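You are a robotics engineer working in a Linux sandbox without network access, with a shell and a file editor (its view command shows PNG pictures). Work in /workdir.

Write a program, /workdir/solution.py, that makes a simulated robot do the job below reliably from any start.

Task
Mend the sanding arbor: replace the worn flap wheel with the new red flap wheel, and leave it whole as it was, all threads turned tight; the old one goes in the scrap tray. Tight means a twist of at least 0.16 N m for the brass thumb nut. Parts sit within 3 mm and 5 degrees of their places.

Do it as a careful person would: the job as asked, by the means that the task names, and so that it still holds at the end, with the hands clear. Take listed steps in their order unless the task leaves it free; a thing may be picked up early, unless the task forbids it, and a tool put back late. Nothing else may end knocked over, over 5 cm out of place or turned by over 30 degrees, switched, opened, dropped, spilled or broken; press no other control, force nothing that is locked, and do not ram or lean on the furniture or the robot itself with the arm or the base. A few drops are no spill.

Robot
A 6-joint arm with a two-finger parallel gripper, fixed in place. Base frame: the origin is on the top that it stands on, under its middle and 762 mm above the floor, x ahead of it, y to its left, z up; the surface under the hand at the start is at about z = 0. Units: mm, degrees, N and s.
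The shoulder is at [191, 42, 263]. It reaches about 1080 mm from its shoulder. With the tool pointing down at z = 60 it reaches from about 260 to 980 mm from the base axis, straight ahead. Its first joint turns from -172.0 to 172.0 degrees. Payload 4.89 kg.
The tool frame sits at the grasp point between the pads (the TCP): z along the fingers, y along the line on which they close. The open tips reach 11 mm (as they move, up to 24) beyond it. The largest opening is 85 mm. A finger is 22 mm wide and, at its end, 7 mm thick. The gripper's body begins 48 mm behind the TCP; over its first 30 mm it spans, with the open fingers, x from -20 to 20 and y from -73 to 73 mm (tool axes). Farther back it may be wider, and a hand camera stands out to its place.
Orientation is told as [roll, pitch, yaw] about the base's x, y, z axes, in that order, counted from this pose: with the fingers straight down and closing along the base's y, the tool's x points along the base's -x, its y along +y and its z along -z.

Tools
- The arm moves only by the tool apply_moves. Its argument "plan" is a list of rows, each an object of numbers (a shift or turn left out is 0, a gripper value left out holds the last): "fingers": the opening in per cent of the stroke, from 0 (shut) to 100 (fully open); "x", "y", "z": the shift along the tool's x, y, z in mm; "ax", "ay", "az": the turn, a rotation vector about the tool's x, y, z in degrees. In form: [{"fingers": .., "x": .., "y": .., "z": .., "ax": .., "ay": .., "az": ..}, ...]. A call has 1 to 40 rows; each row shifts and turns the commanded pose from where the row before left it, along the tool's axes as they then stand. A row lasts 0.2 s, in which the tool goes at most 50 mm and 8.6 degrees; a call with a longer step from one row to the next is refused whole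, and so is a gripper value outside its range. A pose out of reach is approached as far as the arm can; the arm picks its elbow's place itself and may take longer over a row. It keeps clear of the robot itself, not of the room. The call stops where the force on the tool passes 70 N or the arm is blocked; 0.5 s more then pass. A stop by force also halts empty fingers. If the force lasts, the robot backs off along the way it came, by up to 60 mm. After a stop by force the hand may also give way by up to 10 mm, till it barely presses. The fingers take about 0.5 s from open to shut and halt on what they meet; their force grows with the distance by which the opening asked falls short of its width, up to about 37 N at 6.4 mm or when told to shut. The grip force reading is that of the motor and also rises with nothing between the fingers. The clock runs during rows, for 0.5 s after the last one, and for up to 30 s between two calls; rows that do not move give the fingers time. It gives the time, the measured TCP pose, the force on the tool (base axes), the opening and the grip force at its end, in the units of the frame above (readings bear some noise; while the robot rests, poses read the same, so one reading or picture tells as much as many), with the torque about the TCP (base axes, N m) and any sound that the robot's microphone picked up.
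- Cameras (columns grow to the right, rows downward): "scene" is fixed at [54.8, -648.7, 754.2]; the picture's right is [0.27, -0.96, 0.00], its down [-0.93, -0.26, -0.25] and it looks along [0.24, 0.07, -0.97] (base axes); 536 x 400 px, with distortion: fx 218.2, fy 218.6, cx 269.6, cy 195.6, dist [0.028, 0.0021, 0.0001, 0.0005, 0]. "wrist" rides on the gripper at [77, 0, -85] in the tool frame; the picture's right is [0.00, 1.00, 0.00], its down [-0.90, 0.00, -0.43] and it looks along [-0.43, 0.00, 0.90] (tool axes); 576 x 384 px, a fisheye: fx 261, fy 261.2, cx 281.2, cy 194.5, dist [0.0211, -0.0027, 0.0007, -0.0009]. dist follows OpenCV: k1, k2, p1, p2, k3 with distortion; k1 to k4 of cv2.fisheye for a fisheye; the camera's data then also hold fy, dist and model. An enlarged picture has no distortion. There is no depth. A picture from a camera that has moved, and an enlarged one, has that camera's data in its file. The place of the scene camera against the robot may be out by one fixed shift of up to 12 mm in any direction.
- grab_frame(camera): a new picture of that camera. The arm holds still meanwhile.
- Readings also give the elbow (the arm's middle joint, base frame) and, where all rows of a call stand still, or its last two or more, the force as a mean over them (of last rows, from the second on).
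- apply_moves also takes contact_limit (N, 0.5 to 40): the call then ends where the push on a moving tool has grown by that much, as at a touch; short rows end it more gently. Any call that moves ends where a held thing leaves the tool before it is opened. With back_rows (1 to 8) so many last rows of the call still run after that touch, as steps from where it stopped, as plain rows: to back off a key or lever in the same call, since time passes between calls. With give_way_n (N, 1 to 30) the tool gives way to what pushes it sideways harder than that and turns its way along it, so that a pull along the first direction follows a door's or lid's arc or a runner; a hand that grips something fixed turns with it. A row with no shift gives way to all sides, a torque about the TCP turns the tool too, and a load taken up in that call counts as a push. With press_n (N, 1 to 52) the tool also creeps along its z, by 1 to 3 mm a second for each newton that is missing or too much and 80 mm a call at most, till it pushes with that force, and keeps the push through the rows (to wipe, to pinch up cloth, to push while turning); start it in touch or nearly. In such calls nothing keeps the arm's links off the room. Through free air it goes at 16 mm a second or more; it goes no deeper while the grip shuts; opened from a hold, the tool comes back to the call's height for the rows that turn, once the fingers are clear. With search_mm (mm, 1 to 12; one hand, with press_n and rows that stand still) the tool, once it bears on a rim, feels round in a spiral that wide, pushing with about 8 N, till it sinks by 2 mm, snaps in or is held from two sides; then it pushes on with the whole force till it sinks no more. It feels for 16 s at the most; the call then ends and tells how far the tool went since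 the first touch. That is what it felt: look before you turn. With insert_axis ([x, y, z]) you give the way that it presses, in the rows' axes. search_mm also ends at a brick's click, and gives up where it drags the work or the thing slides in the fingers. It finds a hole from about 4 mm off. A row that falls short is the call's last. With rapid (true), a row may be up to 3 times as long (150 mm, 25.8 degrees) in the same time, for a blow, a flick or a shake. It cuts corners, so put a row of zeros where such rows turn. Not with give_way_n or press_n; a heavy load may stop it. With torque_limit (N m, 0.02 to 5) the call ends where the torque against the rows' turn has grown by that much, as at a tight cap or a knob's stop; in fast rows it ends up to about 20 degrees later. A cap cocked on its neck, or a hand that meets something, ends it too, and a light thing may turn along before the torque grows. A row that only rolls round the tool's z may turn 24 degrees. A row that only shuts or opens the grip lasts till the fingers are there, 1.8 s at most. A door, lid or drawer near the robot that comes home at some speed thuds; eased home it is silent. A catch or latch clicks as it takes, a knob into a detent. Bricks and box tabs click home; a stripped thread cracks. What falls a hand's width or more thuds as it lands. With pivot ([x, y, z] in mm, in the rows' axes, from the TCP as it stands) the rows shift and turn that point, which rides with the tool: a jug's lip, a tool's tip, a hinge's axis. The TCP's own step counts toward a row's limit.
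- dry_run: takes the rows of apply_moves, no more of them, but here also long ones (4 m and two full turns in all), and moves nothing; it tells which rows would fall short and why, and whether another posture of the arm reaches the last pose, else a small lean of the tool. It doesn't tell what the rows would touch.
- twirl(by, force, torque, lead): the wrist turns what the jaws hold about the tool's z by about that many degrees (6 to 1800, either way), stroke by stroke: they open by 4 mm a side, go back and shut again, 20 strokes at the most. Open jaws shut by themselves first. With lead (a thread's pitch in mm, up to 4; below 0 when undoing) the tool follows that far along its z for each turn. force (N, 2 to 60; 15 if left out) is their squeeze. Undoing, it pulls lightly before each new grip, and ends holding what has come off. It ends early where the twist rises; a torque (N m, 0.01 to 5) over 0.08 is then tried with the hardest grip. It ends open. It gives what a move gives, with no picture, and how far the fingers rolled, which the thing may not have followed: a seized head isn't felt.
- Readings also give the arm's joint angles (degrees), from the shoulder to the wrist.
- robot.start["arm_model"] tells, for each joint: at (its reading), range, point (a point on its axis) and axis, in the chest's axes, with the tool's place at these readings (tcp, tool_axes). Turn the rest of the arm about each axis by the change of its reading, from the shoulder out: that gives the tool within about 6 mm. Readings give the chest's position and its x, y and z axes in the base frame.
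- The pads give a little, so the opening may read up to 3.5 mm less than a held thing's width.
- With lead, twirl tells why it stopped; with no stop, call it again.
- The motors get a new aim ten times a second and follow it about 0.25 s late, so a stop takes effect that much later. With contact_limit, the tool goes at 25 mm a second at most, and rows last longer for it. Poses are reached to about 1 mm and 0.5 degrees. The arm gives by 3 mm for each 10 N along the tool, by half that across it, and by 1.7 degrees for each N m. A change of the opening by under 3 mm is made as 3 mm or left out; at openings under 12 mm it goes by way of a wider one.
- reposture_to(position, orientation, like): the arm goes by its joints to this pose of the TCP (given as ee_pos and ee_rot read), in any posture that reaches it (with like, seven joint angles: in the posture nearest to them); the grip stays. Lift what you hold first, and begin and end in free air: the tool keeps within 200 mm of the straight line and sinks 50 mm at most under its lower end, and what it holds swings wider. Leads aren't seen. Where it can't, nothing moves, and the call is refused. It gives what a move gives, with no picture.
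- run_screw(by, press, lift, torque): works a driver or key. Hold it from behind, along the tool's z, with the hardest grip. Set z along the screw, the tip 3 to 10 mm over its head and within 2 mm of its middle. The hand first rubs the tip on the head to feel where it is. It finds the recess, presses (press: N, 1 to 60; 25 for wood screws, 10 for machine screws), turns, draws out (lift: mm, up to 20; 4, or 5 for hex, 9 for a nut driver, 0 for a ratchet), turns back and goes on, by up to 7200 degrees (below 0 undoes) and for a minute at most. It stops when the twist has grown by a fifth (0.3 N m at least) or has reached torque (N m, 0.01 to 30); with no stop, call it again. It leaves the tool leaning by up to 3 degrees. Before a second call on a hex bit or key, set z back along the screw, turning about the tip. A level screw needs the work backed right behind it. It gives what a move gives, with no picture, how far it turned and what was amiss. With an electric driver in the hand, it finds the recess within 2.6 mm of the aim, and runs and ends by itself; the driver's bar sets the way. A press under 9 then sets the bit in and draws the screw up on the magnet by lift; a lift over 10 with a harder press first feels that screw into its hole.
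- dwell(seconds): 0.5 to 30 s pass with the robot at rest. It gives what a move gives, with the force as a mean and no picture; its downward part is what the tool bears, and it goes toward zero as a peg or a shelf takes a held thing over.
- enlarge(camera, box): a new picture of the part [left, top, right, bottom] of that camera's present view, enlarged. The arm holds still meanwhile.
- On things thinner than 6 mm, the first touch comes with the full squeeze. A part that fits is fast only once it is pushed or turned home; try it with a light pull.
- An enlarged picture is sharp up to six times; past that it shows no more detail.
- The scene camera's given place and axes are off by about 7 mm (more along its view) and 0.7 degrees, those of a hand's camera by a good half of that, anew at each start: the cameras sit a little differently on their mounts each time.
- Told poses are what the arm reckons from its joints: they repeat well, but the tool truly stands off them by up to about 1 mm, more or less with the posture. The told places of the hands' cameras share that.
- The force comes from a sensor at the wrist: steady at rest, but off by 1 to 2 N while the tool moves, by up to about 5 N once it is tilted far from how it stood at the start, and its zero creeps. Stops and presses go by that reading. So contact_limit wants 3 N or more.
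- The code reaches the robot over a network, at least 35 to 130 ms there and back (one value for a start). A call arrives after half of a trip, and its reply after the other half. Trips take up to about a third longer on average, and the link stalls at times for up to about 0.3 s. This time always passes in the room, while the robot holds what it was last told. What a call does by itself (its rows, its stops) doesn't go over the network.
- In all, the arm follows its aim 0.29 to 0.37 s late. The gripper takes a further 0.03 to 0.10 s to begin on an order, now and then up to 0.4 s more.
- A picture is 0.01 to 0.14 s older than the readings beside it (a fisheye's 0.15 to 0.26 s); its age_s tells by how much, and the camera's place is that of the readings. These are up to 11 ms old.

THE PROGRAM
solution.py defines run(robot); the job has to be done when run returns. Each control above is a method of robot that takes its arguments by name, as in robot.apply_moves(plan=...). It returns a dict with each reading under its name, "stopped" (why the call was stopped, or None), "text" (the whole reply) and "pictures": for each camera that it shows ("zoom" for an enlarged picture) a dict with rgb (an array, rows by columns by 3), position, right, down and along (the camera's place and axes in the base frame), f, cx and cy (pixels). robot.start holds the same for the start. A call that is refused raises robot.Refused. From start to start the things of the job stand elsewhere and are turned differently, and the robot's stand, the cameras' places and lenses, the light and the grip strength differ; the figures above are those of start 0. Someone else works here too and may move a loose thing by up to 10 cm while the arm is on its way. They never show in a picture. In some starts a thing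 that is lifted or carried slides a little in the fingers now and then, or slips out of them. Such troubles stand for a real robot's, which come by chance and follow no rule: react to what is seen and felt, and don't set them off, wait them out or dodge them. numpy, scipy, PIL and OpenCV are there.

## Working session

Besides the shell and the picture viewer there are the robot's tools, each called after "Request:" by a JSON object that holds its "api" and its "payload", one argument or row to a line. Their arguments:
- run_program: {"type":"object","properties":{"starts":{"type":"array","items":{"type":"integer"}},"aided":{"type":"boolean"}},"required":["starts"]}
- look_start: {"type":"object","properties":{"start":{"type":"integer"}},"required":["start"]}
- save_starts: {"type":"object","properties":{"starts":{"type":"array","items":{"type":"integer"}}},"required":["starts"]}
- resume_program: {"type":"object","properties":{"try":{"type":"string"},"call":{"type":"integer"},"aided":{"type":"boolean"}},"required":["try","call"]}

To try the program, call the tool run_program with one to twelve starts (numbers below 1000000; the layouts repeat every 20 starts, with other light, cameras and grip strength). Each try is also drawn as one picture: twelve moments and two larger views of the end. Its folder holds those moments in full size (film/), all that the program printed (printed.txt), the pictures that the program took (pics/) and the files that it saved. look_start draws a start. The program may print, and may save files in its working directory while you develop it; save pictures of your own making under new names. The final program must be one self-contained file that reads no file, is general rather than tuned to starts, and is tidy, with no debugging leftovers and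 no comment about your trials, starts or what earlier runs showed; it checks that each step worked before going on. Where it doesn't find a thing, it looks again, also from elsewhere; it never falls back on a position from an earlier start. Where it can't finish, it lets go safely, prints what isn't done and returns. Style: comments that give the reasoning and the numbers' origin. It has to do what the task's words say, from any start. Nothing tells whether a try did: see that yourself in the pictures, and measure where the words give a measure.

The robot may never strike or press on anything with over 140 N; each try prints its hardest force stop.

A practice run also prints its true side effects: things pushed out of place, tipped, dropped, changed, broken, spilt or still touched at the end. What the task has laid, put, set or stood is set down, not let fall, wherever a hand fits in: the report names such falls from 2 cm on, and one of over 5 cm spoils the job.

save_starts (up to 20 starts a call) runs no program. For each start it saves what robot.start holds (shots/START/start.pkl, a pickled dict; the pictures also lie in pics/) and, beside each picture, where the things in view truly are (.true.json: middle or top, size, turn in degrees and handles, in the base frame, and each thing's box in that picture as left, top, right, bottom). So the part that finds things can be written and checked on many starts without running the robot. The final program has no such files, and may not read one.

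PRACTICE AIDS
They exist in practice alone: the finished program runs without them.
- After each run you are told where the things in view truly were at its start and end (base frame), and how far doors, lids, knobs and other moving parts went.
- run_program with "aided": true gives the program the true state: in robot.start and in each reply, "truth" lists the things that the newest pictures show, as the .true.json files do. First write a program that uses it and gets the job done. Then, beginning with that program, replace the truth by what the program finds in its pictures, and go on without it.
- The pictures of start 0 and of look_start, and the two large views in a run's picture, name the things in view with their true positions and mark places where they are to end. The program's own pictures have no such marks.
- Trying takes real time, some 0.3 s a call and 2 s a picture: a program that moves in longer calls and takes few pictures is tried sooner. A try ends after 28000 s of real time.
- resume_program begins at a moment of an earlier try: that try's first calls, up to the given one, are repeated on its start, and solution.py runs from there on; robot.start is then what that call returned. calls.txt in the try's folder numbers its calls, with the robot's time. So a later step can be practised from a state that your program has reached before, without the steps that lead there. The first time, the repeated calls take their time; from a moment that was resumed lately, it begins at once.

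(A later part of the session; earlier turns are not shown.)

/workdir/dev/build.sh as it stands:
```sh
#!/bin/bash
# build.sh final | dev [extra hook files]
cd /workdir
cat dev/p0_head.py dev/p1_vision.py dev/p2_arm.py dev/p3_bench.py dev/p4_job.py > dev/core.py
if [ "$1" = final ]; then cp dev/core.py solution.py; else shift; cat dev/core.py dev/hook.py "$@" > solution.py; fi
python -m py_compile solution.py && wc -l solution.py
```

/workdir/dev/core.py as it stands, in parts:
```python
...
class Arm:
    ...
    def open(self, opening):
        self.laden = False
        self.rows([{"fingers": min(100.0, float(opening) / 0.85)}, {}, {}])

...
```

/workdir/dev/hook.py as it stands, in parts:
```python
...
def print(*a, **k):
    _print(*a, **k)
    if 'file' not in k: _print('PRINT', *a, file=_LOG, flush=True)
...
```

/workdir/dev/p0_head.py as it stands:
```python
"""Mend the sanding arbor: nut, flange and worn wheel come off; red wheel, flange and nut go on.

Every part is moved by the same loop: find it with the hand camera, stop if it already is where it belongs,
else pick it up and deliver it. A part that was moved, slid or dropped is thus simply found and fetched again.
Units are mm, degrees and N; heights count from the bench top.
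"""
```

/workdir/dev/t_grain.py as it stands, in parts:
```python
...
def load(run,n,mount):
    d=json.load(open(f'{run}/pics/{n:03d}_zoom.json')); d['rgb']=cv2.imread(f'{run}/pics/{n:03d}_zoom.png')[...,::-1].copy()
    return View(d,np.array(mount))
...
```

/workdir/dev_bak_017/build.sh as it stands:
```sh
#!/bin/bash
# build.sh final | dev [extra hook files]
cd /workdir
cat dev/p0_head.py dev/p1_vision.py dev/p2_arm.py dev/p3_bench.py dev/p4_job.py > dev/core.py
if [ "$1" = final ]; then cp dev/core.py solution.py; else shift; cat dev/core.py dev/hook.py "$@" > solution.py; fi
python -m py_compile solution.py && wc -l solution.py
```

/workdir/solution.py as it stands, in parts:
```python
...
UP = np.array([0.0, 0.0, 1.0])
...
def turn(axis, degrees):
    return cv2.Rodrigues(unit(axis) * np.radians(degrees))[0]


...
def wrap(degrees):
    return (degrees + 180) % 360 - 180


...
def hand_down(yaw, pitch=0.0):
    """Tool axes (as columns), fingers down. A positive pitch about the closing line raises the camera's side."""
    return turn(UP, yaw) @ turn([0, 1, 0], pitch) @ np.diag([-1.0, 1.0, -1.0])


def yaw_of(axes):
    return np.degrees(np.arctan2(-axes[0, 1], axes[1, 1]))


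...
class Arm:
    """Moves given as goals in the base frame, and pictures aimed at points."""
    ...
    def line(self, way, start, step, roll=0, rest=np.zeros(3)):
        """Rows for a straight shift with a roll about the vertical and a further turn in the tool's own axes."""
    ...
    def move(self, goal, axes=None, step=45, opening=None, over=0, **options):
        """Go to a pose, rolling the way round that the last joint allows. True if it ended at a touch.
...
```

View /workdir/runs/019_start72/film.png

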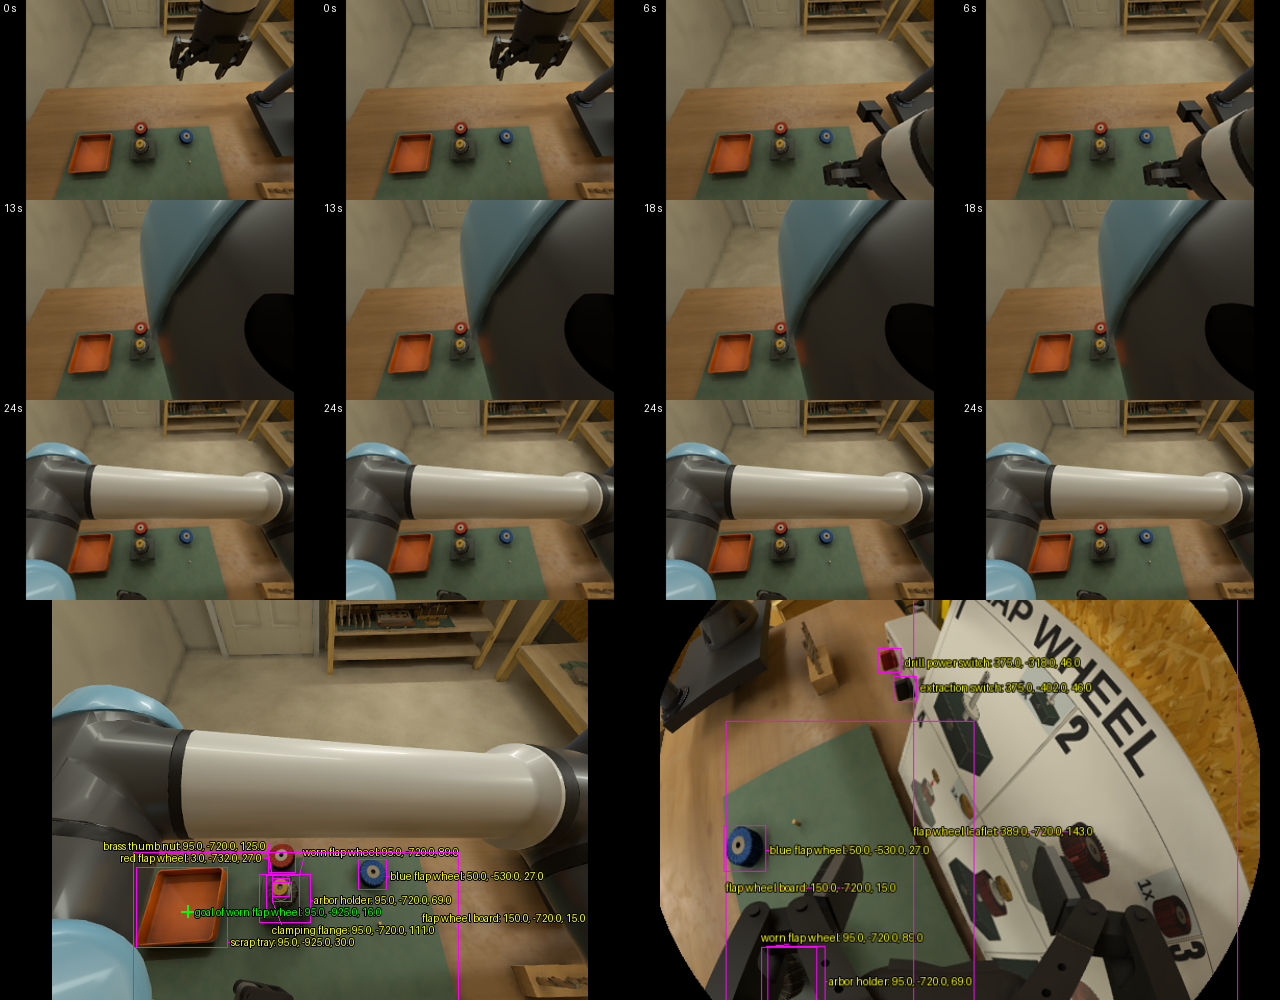

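```bash
cd /workdir && python - <<'EOF'
import pickle,glob,numpy as np
np.set_printoptions(precision=2,suppress=True,linewidth=200)
for f in sorted(glob.glob('shots/*/start.pkl'),key=lambda f:int(f.split('/')[1])):
    s=pickle.load(open(f,'rb'))
    print(f.split('/')[1], np.array(s['pictures']['scene']['position']), np.array(s['pictures']['scene']['along']), s['ee_pos'], s['joint angles'])
m=s['arm_model']
for k,v in m.items(): print(k,np.array(v))
EOF
```

```text
0 [  54.8 -648.7  754.2] [ 0.24  0.07 -0.97] [312.2, -347.4, 370.6] [-72.2, -10.6, 0.0, 110.6, 100.0, 90.0, -72.2]
1 [ 225.8 -648.9  754.5] [ 0.29  0.06 -0.96] [399.3, -400.9, 343.1] [-64.5, 4.0, 0.0, 101.1, 105.1, 90.0, -64.5]
2 [  61.7 -645.1  598.1] [ 0.58  0.24 -0.78] [391.0, -316.1, 317.6] [-60.7, -4.5, 0.0, 113.4, 108.9, 90.0, -60.7]
3 [  61.2 -647.8  597. ] [ 0.55  0.11 -0.82] [377.8, -445.0, 322.3] [-68.7, 7.7, 0.0, 100.1, 107.7, 90.1, -68.6]
4 [ 390.  -655.4  757.1] [-0.49 -0.27 -0.83] [113.6, -483.8, 338.9] [-99.7, -1.2, 0.0, 107.1, 105.8, 90.0, -99.7]
5 [ 387.4 -653.9  758.4] [-0.63 -0.19 -0.76] [26.3, -556.6, 294.1] [-107.4, 10.5, 0.0, 101.2, 111.7, 90.0, -107.3]
6 [ 214.3 -653.4  594.7] [-0.28 -0.17 -0.94] [65.0, -595.0, 370.3] [-102.6, 12.6, 0.0, 87.0, 99.7, 90.0, -102.6]
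7 [  52.8 -649.1  753.7] [ 0.14  0.05 -0.99] [352.7, -480.5, 365.0] [-72.4, 8.4, 0.0, 92.9, 101.2, 90.0, -72.4]
8 [  62.  -648.4  597.5] [ 0.59  0.08 -0.8 ] [399.6, -430.8, 327.9] [-65.9, 7.7, 0.0, 99.3, 107.0, 90.0, -65.9]
9 [400.8 481.3 606.2] [ 0.04 -0.93 -0.37] [421.1, -353.0, 362.3] [-59.7, 0.6, 0.0, 101.7, 102.3, 90.0, -59.6]
10 [ 212.3 -647.5  595.3] [-0.38  0.12 -0.92] [21.3, -560.0, 308.6] [-107.8, 10.3, 0.0, 99.2, 109.4, 90.0, -107.6]
11 [ 391.5 -498.4  755.5] [-0.42  0.08 -0.9 ] [-175.9, -755.7, 290.1] [-117.1, 43.1, 0.0, 52.9, 96.0, 90.0, -117.1]
12 [ 212.9 -648.4  594.9] [-0.35  0.08 -0.93] [81.9, -522.2, 340.8] [-102.4, 3.7, 0.0, 101.8, 105.5, 90.0, -102.4]
13 [394.6 481.  609.6] [-0.27 -0.94 -0.2 ] [195.0, -423.6, 303.9] [-89.9, -5.7, 0.0, 116.6, 110.9, 90.0, -89.9]
14 [ 396.6 -508.3  595.7] [-0.17 -0.41 -0.9 ] [203.5, -601.0, 325.5] [-89.1, 17.0, 0.0, 88.0, 105.1, 90.0, -89.1]
15 [386.2 486.1 608.8] [-0.68 -0.69 -0.24] [209.0, -456.9, 347.0] [-88.1, -2.4, 0.0, 107.0, 104.6, 90.0, -88.1]
16 [391.  632.3 770.2] [-0.45 -0.88 -0.17] [-126.7, -367.0, 397.3] [82.0, -91.4, 0.0, 81.9, -9.4, 90.0, 82.1]
17 [ 396.6 -652.9  754. ] [-0.16 -0.15 -0.98] [91.3, -631.0, 344.3] [-99.4, 18.3, 0.0, 83.5, 101.8, 90.0, -99.3]
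18 [ 58.4 493.9 596.5] [ 0.42 -0.3  -0.86] [312.4, 365.9, 290.6] [37.9, -4.9, 0.0, 118.0, 113.1, 90.0, 37.8]
19 [ 224.7 -645.2  594.7] [ 0.23  0.24 -0.94] [295.9, -388.9, 290.9] [-75.9, -3.5, 0.0, 116.7, 113.2, 90.0, -75.9]
at [-75.86  -3.48   0.   116.68 113.24  90.04 -75.87]
range [[-170.  170.]
 [ -95.  112.]
 [   0.    0.]
 [   2.  164.]
 [ -66.  273.]
 [-170.  170.]
 [-175.  175.]]
point [[  60.     0.     0. ]
 [ 193.8   33.7    0. ]
 [ 193.8   33.7    0. ]
 [  60.5   26.7  424.3]
 [ 148.5 -322.7  269.8]
 [ 271.6 -291.6  269.8]
 [ 296.  -388.7  169.9]]
axis [[ 0.    0.    1.  ]
 [ 0.97  0.24  0.  ]
 [ 0.    0.    0.  ]
 [ 0.97  0.24  0.  ]
 [-0.97 -0.24  0.  ]
 [-0.24  0.97 -0.  ]
 [-0.   -0.   -1.  ]]
slides [False False False False False False False]
tcp [ 296.  -388.8   27.9]
tool_axes [[-1.  0.  0.]
 [ 0.  1. -0.]
 [-0. -0. -1.]]
```

```bash
cd /workdir && cat > dev/h_t1.py <<'EOF'

def run(robot):
    arm = Arm(robot)
    def dry(p, axes):
        roll = wrap(yaw_of(axes) - yaw_of(arm.axes))
        rest = Rotation.from_matrix((turn(UP, roll) @ arm.axes).T @ axes).as_rotvec(degrees=True)
        plan = arm.line(np.array(p) - arm.tcp, arm.axes, 45, roll, rest)
        return robot.dry_run(plan=plan)
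    arm.move(np.array([150., -650, 300]), hand_down(0))
    r = dry([-19, -540, 190], hand_down(0)); print({k: v for k, v in r.items()})
    r = dry([-130, -630, 190], hand_down(0)); print(r['text'])
    r = dry([150, -630, 190], hand_down(0)); print(r['text'])
    r = robot.dry_run(plan=[{'x': 170, 'y': 110, 'z': 110}]); print(r['text'])
    import pickle
    out = {}
    for z in (40, 190, 330):
        for y in range(-900, -250, 80):
            row = ''
            for x in range(-200, 500, 70):
                d = np.array([x, y, z]) - arm.tcp
                t = robot.dry_run(plan=[dict(zip('xyz', map(float, d @ arm.axes)))])['text']
                out[x, y, z] = t
    pickle.dump(out, open('dry.pkl', 'wb'))
EOF
dev/build.sh final; cat dev/h_t1.py >> solution.py
```

```text
1279 solution.py
```

Request:
{"api": "run_program", "payload": {
  "starts": [72,62,64],
  "aided": true
}}

```text
start 72: the program ran to its end; ended at 20 s after 275 calls; force stops 0; side effects: none; picture: runs/020_start72/film.png
truly, at the start (base frame, mm): red flap wheel middle [3.0, -732.0, 27.0], turned 8.0 degrees; clamping flange middle [95.0, -720.0, 111.0], turned -90.0 degrees; brass thumb nut middle [95.0, -720.0, 125.0], turned -90.0 degrees; worn flap wheel middle [95.0, -720.0, 89.0], turned -90.0 degrees; scrap tray top [95.0, -925.0, 16.0], turned -90.0 degrees; blue flap wheel middle [50.0, -530.0, 27.0], turned -90.0 degrees; arbor holder middle [95.0, -720.0, 69.0], turned -90.0 degrees; flap wheel board middle [150.0, -720.0, 15.0], turned -90.0 degrees
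truly, at the end (base frame, mm): red flap wheel middle [3.0, -732.0, 27.0], turned 8.0 degrees; clamping flange middle [95.0, -720.0, 111.0], turned -90.0 degrees; brass thumb nut middle [95.0, -720.0, 125.0], turned -90.0 degrees; worn flap wheel middle [95.0, -720.0, 89.0], turned -90.0 degrees; scrap tray top [95.0, -925.0, 16.0], turned -90.0 degrees; arbor holder middle [95.0, -720.0, 69.0], turned -90.0 degrees; flap wheel board middle [150.0, -720.0, 15.0], turned -90.0 degrees; flap wheel leaflet middle [389.0, -720.0, 143.0], turned -90.0 degrees; blue flap wheel middle [50.0, -530.0, 27.0], turned -90.0 degrees; scrap tray middle [95.0, -925.0, 30.0], turned -90.0 degrees; extraction switch middle [375.0, -402.0, 46.0], turned to 0.0 degrees (shut 0.0, open 90.0)
truly, parts that move: extraction switch turns from 0 (shut) to 90 (open) degrees: 0 at the start, 0 to 0 on the way, 0 at the end
 and 0.0 degrees; no clear posture reaches the last pose from here; it does with the tool turned by [-11.0, 11.0, 0.0] degrees about the base axes)", 'would fall short': "row 6 (row 6: the arm would meet the robot's body; short by 22.0 mm and 0.0 degrees; no clear posture reaches the last pose from here; it does with the tool turned by [-11.0, 11.0, 0.0] degrees about the base axes)", 'truth': [{'name': 'red flap wheel', 'centre': [3.0, -732.0, 27.0], 'size': [58.0, 57.0, 30.0], 'yaw': 8.0, 'tilt': 0, 'foot_top_z': [12.0, 42.0]}, {'name': 'clamping flange', 'centre': [95.0, -720.0, 111.0], 'size': [36.0, 34.0, 13.0], 'yaw': -90.0, 'tilt': 0, 'foot_top_z': [104.0, 117.0]}, {'name': 'brass thumb nut', 'centre': [95.0, -720.0, 125.0], 'size': [30.0, 30.0, 15.0], 'yaw': -90.0, 'tilt': 0, 'foot_top_z': [118.0, 133.0]}, {'name': 'worn flap wheel', 'centre': [95.0, -720.0, 89.0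], 'size': [58.0, 57.0, 30.0], 'yaw': -90.0, 'tilt': 0, 'foot_top_z': [74.0, 104.0]}, {'name': 'scrap tray', 'top': [95.0, -925.0, 16.0], 'size': [134.0, 134.0], 'yaw': -90.0}, {'name': 'arbor holder', 'centre': [95.0, -720.0, 69.0], 'size': [100.0, 80.0, 113.0], 'yaw': -90.0, 'tilt': 0, 'foot_top_z': [12.0, 125.0]}, {'name': 'flap wheel board', 'centre': [150.0, -720.0, 15.0], 'size': [620.0, 300.0, 30.0], 'yaw': -90.0, 'tilt': 0, 'foot_top_z': [0.0, 30.0]}, {'name': 'flap wheel leaflet', 'centre': [389.0, -720.0, 143.0], 'size': [420.0, 145.0, 287.0], 'yaw': -90.0, 'tilt': 0, 'foot_top_z': [0.0, 287.0]}, {'name': 'blue flap wheel', 'centre': [50.0, -530.0, 27.0], 'size': [58.0, 57.0, 30.0], 'yaw': -90.0, 'tilt': 0, 'foot_top_z': [12.0, 42.0]}, {'name': 'scrap tray', 'centre': [95.0, -925.0, 30.0], 'size': [140.0, 140.0, 35.0], 'yaw': -90.0, 'tilt': 0, 'foot_top_z': [12.0, 47.0]}, {'name': 'extraction switch', 'centre': [375.0, -402.0, 46.0], 'handles': [[368.0, -402.0, 46.0]], 'moves': 'turns', 'axis': [1.0, 0.0, 0.0], 'pivot': [385.0, -402.0, 46.0], 'now': 0.0, 'shut_open': [0.0, 90.0]}], 'pictures': {}}
would fall short: row 5, 6, 7 (row 5: the arm would meet the robot's body; short by 26.0 mm and 0.0 degrees; no clear posture reaches the last pose from here; it does with the tool turned by [0.0, 30.0, 0.0] degrees about the base axes)
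every row is in reach
would fall short: row 1 (row 1: the arm would meet the robot's body; short by 23.0 mm and 0.0 degrees; no clear posture reaches the last pose from here; it does with the tool turned by [-11.0, 11.0, 0.0] degrees about the base axes)

start 62: the program crashed; ended at 1 s after 1 calls; force stops 0; side effects: none; picture: runs/020_start62/film.png
truly, at the start (base frame, mm): red flap wheel middle [356.0, -620.0, 27.0], turned 122.0 degrees; clamping flange middle [245.0, -720.0, 111.0], turned -90.0 degrees; brass thumb nut middle [245.0, -720.0, 125.0], turned -90.0 degrees; worn flap wheel middle [245.0, -720.0, 89.0], turned -90.0 degrees; scrap tray top [245.0, -925.0, 16.0], turned -90.0 degrees
truly, at the end (base frame, mm): red flap wheel middle [356.0, -620.0, 27.0], turned 122.0 degrees; clamping flange middle [245.0, -720.0, 111.0], turned -90.0 degrees; brass thumb nut middle [245.0, -720.0, 125.0], turned -90.0 degrees; worn flap wheel middle [245.0, -720.0, 89.0], turned -90.0 degrees; scrap tray top [245.0, -925.0, 16.0], turned -90.0 degrees
Traceback (most recent call last):
  File "solution.py", line 1288, in run
    arm.move(np.array([150., -650, 300]), hand_down(0))
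    ~~~~~~~~^^^^^^^^^^^^^^^^^^^^^^^^^^^^^^^^^^^^^^^^^^^
  File "solution.py", line 552, in move
    raise Setback("the hand didn't get to its goal")
<run_path>.Setback: the hand didn't get to its goal

start 64: the program ran to its end; ended at 15 s after 275 calls; force stops 0; side effects: none; picture: runs/020_start64/film.png
truly, at the start (base frame, mm): red flap wheel middle [316.0, -450.0, 27.0], turned 103.0 degrees; clamping flange middle [195.0, -670.0, 111.0], turned -90.0 degrees; brass thumb nut middle [195.0, -670.0, 125.0], turned -90.0 degrees; worn flap wheel middle [195.0, -670.0, 89.0], turned -90.0 degrees; scrap tray top [195.0, -875.0, 16.0], turned -90.0 degrees; blue flap wheel middle [150.0, -480.0, 27.0], turned -90.0 degrees; arbor holder middle [195.0, -670.0, 69.0], turned -90.0 degrees; flap wheel board middle [250.0, -670.0, 15.0], turned -90.0 degrees
truly, at the end (base frame, mm): red flap wheel middle [316.0, -450.0, 27.0], turned 103.0 degrees; clamping flange middle [195.0, -670.0, 111.0], turned -90.0 degrees; brass thumb nut middle [195.0, -670.0, 125.0], turned -90.0 degrees; worn flap wheel middle [195.0, -670.0, 89.0], turned -90.0 degrees; scrap tray top [195.0, -875.0, 16.0], turned -90.0 degrees; arbor holder middle [195.0, -670.0, 69.0], turned -90.0 degrees; flap wheel board middle [250.0, -670.0, 15.0], turned -90.0 degrees; blue flap wheel middle [150.0, -480.0, 27.0], turned -90.0 degrees; scrap tray middle [195.0, -875.0, 30.0], turned -90.0 degrees; flap wheel leaflet middle [490.0, -670.0, 143.0], turned -90.0 degrees
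{'stopped': None, 'text': "would fall short: row 6 (row 6: the arm would meet the robot's body; short by 23.0 mm and 0.0 degrees; no clear posture reaches the last pose from here; it does with the tool turned by [-11.0, 11.0, 0.0] degrees about the base axes)", 'would fall short': "row 6 (row 6: the arm would meet the robot's body; short by 23.0 mm and 0.0 degrees; no clear posture reaches the last pose from here; it does with the tool turned by [-11.0, 11.0, 0.0] degrees about the base axes)", 'truth': [{'name': 'red flap wheel', 'centre': [316.0, -450.0, 27.0], 'size': [58.0, 57.0, 30.0], 'yaw': 103.0, 'tilt': 0, 'foot_top_z': [12.0, 42.0]}, {'name': 'clamping flange', 'centre': [195.0, -670.0, 111.0], 'size': [36.0, 34.0, 13.0], 'yaw': -90.0, 'tilt': 0, 'foot_top_z': [104.0, 117.0]}, {'name': 'brass thumb nut', 'centre': [195.0, -670.0, 125.0], 'size': [30.0, 30.0, 15.0], 'yaw': -90.0, 'tilt': 0, 'foot_top_z': [118.0, 133.0]}, {'name': 'worn flap wheel', 'centre': [195.0, -670.0, 89.0], 'size': [58.0, 57.0, 30.0], 'yaw': -90.0, 'tilt': 0, 'foot_top_z': [74.0, 104.0]}, {'name': 'scrap tray', 'top': [195.0, -875.0, 16.0], 'size': [134.0, 134.0], 'yaw': -90.0}, {'name': 'arbor holder', 'centre': [195.0, -670.0, 69.0], 'size': [100.0, 80.0, 113.0], 'yaw': -90.0, 'tilt': 0, 'foot_top_z': [12.0, 125.0]}, {'name': 'flap wheel board', 'centre': [250.0, -670.0, 15.0], 'size': [620.0, 300.0, 30.0], 'yaw': -90.0, 'tilt': 0, 'foot_top_z': [0.0, 30.0]}, {'name': 'blue flap wheel', 'centre': [150.0, -480.0, 27.0], 'size': [58.0, 57.0, 30.0], 'yaw': -90.0, 'tilt': 0, 'foot_top_z': [12.0, 42.0]}, {'name': 'scrap tray', 'centre': [195.0, -875.0, 30.0], 'size': [140.0, 140.0, 35.0], 'yaw': -90.0, 'tilt': 0, 'foot_top_z': [12.0, 47.0]}, {'name': 'flap wheel leaflet', 'centre': [490.0, -670.0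, 143.0], 'size': [420.0, 145.0, 287.0], 'yaw': -90.0, 'tilt': 0, 'foot_top_z': [0.0, 287.0]}], 'pictures': {}}
would fall short: row 5, 6, 7 (row 5: the arm would meet the robot's body; short by 26.0 mm and 0.0 degrees; no clear posture reaches the last pose from here; it does with the tool turned by [0.0, 30.0, 0.0] degrees about the base axes)
every row is in reach
would fall short: row 1 (row 1: the arm would meet the robot's body; short by 23.0 mm and 0.0 degrees; no clear posture reaches the last pose from here; it does with the tool turned by [-11.0, 11.0, 0.0] degrees about the base axes)
```

```bash
cd /workdir && python - <<'EOF'
import pickle
A=[pickle.load(open(f'runs/020_start{s}/dry.pkl','rb')) for s in (72,64)]
def c(t): return '.' if t.startswith('every') else 'B' if 'body' in t else 'j' if 'joint' in t else 'x'
for z in (40,190,330):
    print('z',z, list(range(-200,500,70)))
    for y in range(-260,-901,-80):
        print(y,'   '.join(' '.join(c(a[x,y,z]) for x in range(-200,500,70)) for a in A))
import collections
print(collections.Counter(t[:60] for t in A[0].values()).most_common(12))
EOF
```

```text
z 40 [-200, -130, -60, 10, 80, 150, 220, 290, 360, 430]
-260 B B B B B B . . . .   B B B B B B . . . .
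-340 B B B B B . . . . .   B B B B B . . . . .
-420 B B B B . . . . . .   B B B B . . . . . .
-500 B B B B . . . . . .   B B B B . . . . . .
-580 B B B . . . . . . .   B B B . . . . . . .
-660 B . . . . . . . . .   B . . . . . . . . .
-740 . . . . . . . . . .   . . . . . . . . . .
-820 . . . . . . . . . .   . . . . . . . . . .
-900 j . . . . . . . j j   j . . . . . . . j j
z 190 [-200, -130, -60, 10, 80, 150, 220, 290, 360, 430]
-260 B B B B . . . . . .   B B B B . . . . . .
-340 B B B B B . . . . .   B B B B B . . . . .
-420 B B B B . . . . . .   B B B B . . . . . .
-500 B B B . . . . . . .   B B B . . . . . . .
-580 B B B . . . . . . .   B B B . . . . . . .
-660 B B . . . . . . . .   B B . . . . . . . .
-740 . . . . . . . . . .   . . . . . . . . . .
-820 . . . . . . . . . .   . . . . . . . . . .
-900 j j . . . . j j j j   j j . . . . j j j j
z 330 [-200, -130, -60, 10, 80, 150, 220, 290, 360, 430]
-260 B B B B B . . . . .   B B B B B . . . . .
-340 B B B B B . . . . .   B B B B B . . . . .
-420 B B B B . . . . . .   B B B B . . . . . .
-500 B B B . . . . . . .   B B B . . . . . . .
-580 B B B . . . . . . .   B B B . . . . . . .
-660 B B B . . . . . . .   B B B . . . . . . .
-740 B B . . . . . . . .   B B . . . . . . . .
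-820 . . . . . . . . j j   . . . . . . . . j j
-900 j j j j j j j j j j   j j j j j j j j j j
[('every row is in reach', 180), ('would fall short: row 1 (row 1: the arm would meet the robot', 69), ('would fall short: row 1 (row 1: joint 3 at its end (1 is at ', 21)]
```

View /workdir/runs/020_start62/film.png

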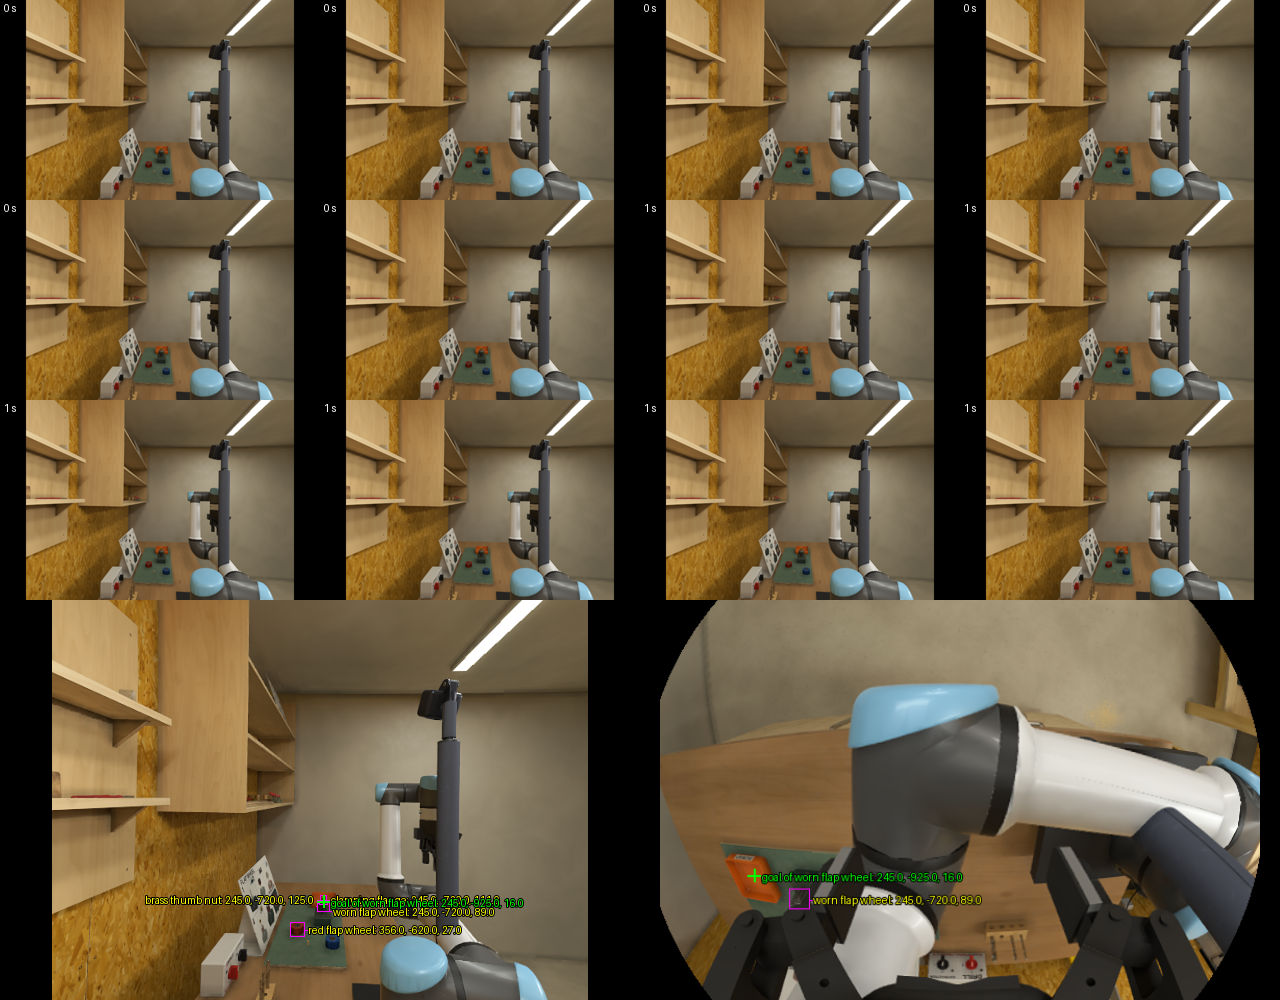

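```bash
cd /workdir && head -12 runs/018_start62/log.txt | cut -c1-200; cat runs/020_start62/calls.txt
```

```text
1 1.8 apply unfold<find_bench [-128.8 -365.7 516.9] [0.0 0.0 0.0] F [-0.1 -0.8 0.8] Mz 0.01 w 85.0     
2 5.1 repos unfold<find_bench [229.4 353.3 532.9] [0.1 0.0 0.0] F [0.7 -0.2 0.5] Mz 0.02 w 85.0 orientation=[0, 0, 0]    
3 6.7 repos unfold<find_bench [331.4 169.2 437.2] [0.4 0.1 0.0] F [0.3 -0.1 0.8] Mz 0.03 w 85.0 orientation=[0, 0, 0]    
4 8.3 repos unfold<find_bench [378.7 -30.2 437.4] [0.4 0.0 0.0] F [-0.2 1.1 0.5] Mz 0.03 w 85.0 orientation=[0, 0, 0]    
5 9.9 repos unfold<find_bench [296.0 -216.6 437.4] [0.3 -0.1 0.0] F [0.7 0.0 0.5] Mz 0.05 w 85.0 orientation=[0, 0, 0]    
6 13.4 apply survey<measure_bench [243.6 -704.9 332.4] [-0.2 0.1 0.0] F [0.0 -0.4 0.6] Mz 0.03 w 85.0     
8 14.8 apply survey<surveys [249.2 -716.9 330.5] [-0.2 0.1 0.0] F [0.5 -0.1 0.3] Mz 0.03 w 85.0     
    FIT find_arbor<run brass thumb nut [10] mid [243.3 -717.3 126.6] axis [-0.0 0.0] t0.0 score 0.65 TRUE [245 -720 125] y-90 t0 0.2s
11 16.9 apply find_arbor<run [244.5 -817.4 261.9] [0.1 -0.3 0.6] F [0.4 -0.5 0.5] Mz 0.02 w 85.0     
13 19.1 apply find_arbor<run [242.7 -616.8 263.1] [0.1 0.2 0.6] F [-0.2 0.3 0.1] Mz 0.02 w 85.0     
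15 20.9 apply find_arbor<run [243.4 -717.4 262.6] [0.2 0.2 0.1] F [0.3 -0.2 0.3] Mz 0.02 w 85.0     
17 22.6 apply find_arbor<run [302.9 -718.0 177.7] [-0.3 -0.3 0.1] F [0.8 -0.5 -0.1] Mz 0.03 w 85.0     
1 0.9 s apply_moves
```

Request:
{"api": "save_starts", "payload": {
  "starts": [62,100,101,102,103,104,105,106,107,108,109,110,111,112,113,114,115,116,117,118]
}}

```text
shots/62: start.pkl, pics/000_scene.true.json, pics/000_wrist.true.json
shots/100: start.pkl, pics/000_scene.true.json, pics/000_wrist.true.json
shots/101: start.pkl, pics/000_scene.true.json, pics/000_wrist.true.json
shots/102: start.pkl, pics/000_scene.true.json, pics/000_wrist.true.json
shots/103: start.pkl, pics/000_scene.true.json, pics/000_wrist.true.json
shots/104: start.pkl, pics/000_scene.true.json, pics/000_wrist.true.json
shots/105: start.pkl, pics/000_scene.true.json, pics/000_wrist.true.json
shots/106: start.pkl, pics/000_scene.true.json, pics/000_wrist.true.json
shots/107: start.pkl, pics/000_scene.true.json, pics/000_wrist.true.json
shots/108: start.pkl, pics/000_scene.true.json, pics/000_wrist.true.json
shots/109: start.pkl, pics/000_scene.true.json, pics/000_wrist.true.json
shots/110: start.pkl, pics/000_scene.true.json, pics/000_wrist.true.json
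shots/111: start.pkl, pics/000_scene.true.json, pics/000_wrist.true.json
shots/112: start.pkl, pics/000_scene.true.json, pics/000_wrist.true.json
shots/113: start.pkl, pics/000_scene.true.json, pics/000_wrist.true.json
shots/114: start.pkl, pics/000_scene.true.json, pics/000_wrist.true.json
shots/115: start.pkl, pics/000_scene.true.json, pics/000_wrist.true.json
shots/116: start.pkl, pics/000_scene.true.json, pics/000_wrist.true.json
shots/117: start.pkl, pics/000_scene.true.json, pics/000_wrist.true.json
shots/118: start.pkl, pics/000_scene.true.json, pics/000_wrist.true.json
```

```bash
cd /workdir && cat > dev/t_starts.py <<'EOF'
import pickle,glob,numpy as np,sys
np.set_printoptions(precision=0,suppress=True,linewidth=200)
for f in sorted(glob.glob('shots/*/start.pkl'),key=lambda f:(int(f.split('/')[1])%20,int(f.split('/')[1]))):
    s=pickle.load(open(f,'rb')); n=int(f.split('/')[1])
    if n>=int(sys.argv[1]): print(n, np.array(s['pictures']['scene']['position']), np.array(s['ee_pos']),np.array(s['ee_rot']), np.array(s['joint angles']))
EOF
python dev/t_starts.py 20; for f in runs/01[678]*/log.txt; do echo $f $(head -1 $f | cut -c1-80); done
```

```text
100 [ 387. -653.  758.] [-182. -343.  398.] [0. 0. 0.] [ 74. -91.   0.  80. -11.  90.  74.]
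101 [ 392. -646.  756.] [  35. -575.  361.] [-0.  0. -0.] [-106.   10.    0.   91.  102.   90. -106.]
62 [220. 480. 614.] [-129. -366.  397.] [0. 0. 0.] [ 82. -91.   0.  82. -10.  90.  82.]
102 [409. 482. 614.] [ 105. -537.  313.] [ 0.  0. -0.] [-100.    7.    0.  102.  109.   90. -100.]
103 [402. 630. 614.] [-155. -356.  398.] [0. 0. 0.] [ 78. -91.   0.  81. -10.  90.  78.]
104 [ 216. -499.  754.] [ -35. -559.  389.] [0. 0. 0.] [-113.    8.    0.   89.   98.   90. -113.]
105 [  59. -653.  756.] [ 292. -510.  340.] [0. 0. 0.] [-79.   9.   0.  96. 105.  90. -79.]
106 [  53. -499.  754.] [ 298. -324.  295.] [0. 0. 0.] [-73. -12.   0. 123. 111.  90. -73.]
107 [388. 485. 768.] [-115. -370.  398.] [-0.  0.  0.] [ 84. -91.   0.  82.  -9.  90.  84.]
108 [390. 484. 607.] [ 100. -570.  368.] [0. 0. 0.] [-100.   10.    0.   91.  100.   90. -100.]
109 [ 390. -503.  757.] [-142. -361.  398.] [ 0.  0. -0.] [ 80. -91.   0.  82. -10.  90.  80.]
110 [ 386. -647.  600.] [-213. -746.  397.] [0. 0. 0.] [-120.   44.    0.   35.   79.   90. -120.]
111 [ 223. -498.  754.] [ 503. -268.  368.] [ 0. -0. -0.] [-46.   2.   0.  99. 102.  90. -46.]
112 [ 40. 633. 770.] [-187. -340.  398.] [0. 0. 0.] [ 72. -91.   0.  80. -11.  90.  73.]
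113 [ 227. -647.  595.] [ 404. -419.  302.] [-0.  0.  0.] [-65.   8.   0. 103. 111.  90. -65.]
114 [  44. -649.  595.] [ -52. -580.  359.] [-0.  0.  0.] [-114.   12.    0.   89.  102.   90. -114.]
115 [ 388. -653.  598.] [ -18. -574.  362.] [ 0. -0. -0.] [-111.   11.    0.   90.  101.   90. -111.]
116 [ 391. -656.  597.] [  11. -623.  313.] [0. 0. 0.] [-107.   18.    0.   88.  106.   90. -107.]
117 [ 215. -647.  594.] [  95. -533.  300.] [ 0.  0. -0.] [-101.    7.    0.  104.  111.   90. -101.]
118 [ 56. 494. 756.] [521. 343. 349.] [0. 0. 0.] [ 23.  10.   0.  93. 103.  90.  23.]
runs/016_start20/log.txt 1 1.4 apply survey<measure_bench [32.2 -575.9 329.8] [0.0 0.0 -0.1] F [0.1 0.3 0
runs/016_start21/log.txt 1 2.0 apply survey<measure_bench [204.6 -625.4 330.3] [0.0 0.0 0.0] F [-0.2 -0.1
runs/016_start23/log.txt 1 2.3 apply survey<measure_bench [194.6 -664.5 329.9] [0.1 0.0 0.0] F [-0.2 -1.0
runs/016_start28/log.txt 1 1.4 apply survey<measure_bench [322.1 -450.3 330.3] [0.0 0.0 0.0] F [-0.2 1.1
runs/016_start30/log.txt 1 3.0 apply survey<measure_bench [144.9 -665.5 329.7] [0.0 0.0 0.1] F [0.6 -0.3
runs/016_start38/log.txt 1 4.5 apply survey<measure_bench [270.5 609.6 330.1] [0.1 0.1 134.9] F [0.4 -0.1
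runs/018_start23/log.txt 1 2.3 apply survey<measure_bench [194.2 -664.1 329.9] [0.1 0.0 0.0] F [-0.2 -0.9
runs/018_start30/log.txt 1 3.0 apply survey<measure_bench [144.5 -665.1 330.6] [0.0 0.0 0.1] F [0.6 -0.2
runs/018_start61/log.txt 1 1.3 apply survey<measure_bench [204.9 -559.7 330.2] [0.0 0.0 -0.1] F [0.3 -0.1
runs/018_start62/log.txt 1 1.8 apply unfold<find_bench [-128.8 -365.7 516.9] [0.0 0.0 0.0] F [-0.1 -0.8 0
runs/018_start64/log.txt 1 2.0 apply survey<measure_bench [215.0 -664.9 329.8] [0.0 0.0 0.0] F [0.2 -0.1
runs/018_start66/log.txt 1 2.9 apply survey<measure_bench [204.5 -664.8 330.2] [0.0 0.0 0.1] F [-0.1 -1.0
runs/018_start67/log.txt 1 1.4 apply survey<measure_bench [378.0 -453.8 329.8] [0.0 0.0 0.0] F [0.2 -0.4
runs/018_start69/log.txt 1 2.3 apply survey<measure_bench [244.5 -624.5 330.1] [0.0 0.0 0.1] F [-0.2 -0.7
runs/018_start72/log.txt 1 2.2 apply survey<measure_bench [85.8 -715.0 329.7] [0.0 0.0 -0.1] F [0.4 -0.2
runs/018_start78/log.txt 1 4.5 apply survey<measure_bench [269.8 619.8 330.6] [-0.2 0.0 135.0] F [-0.0 0.
```

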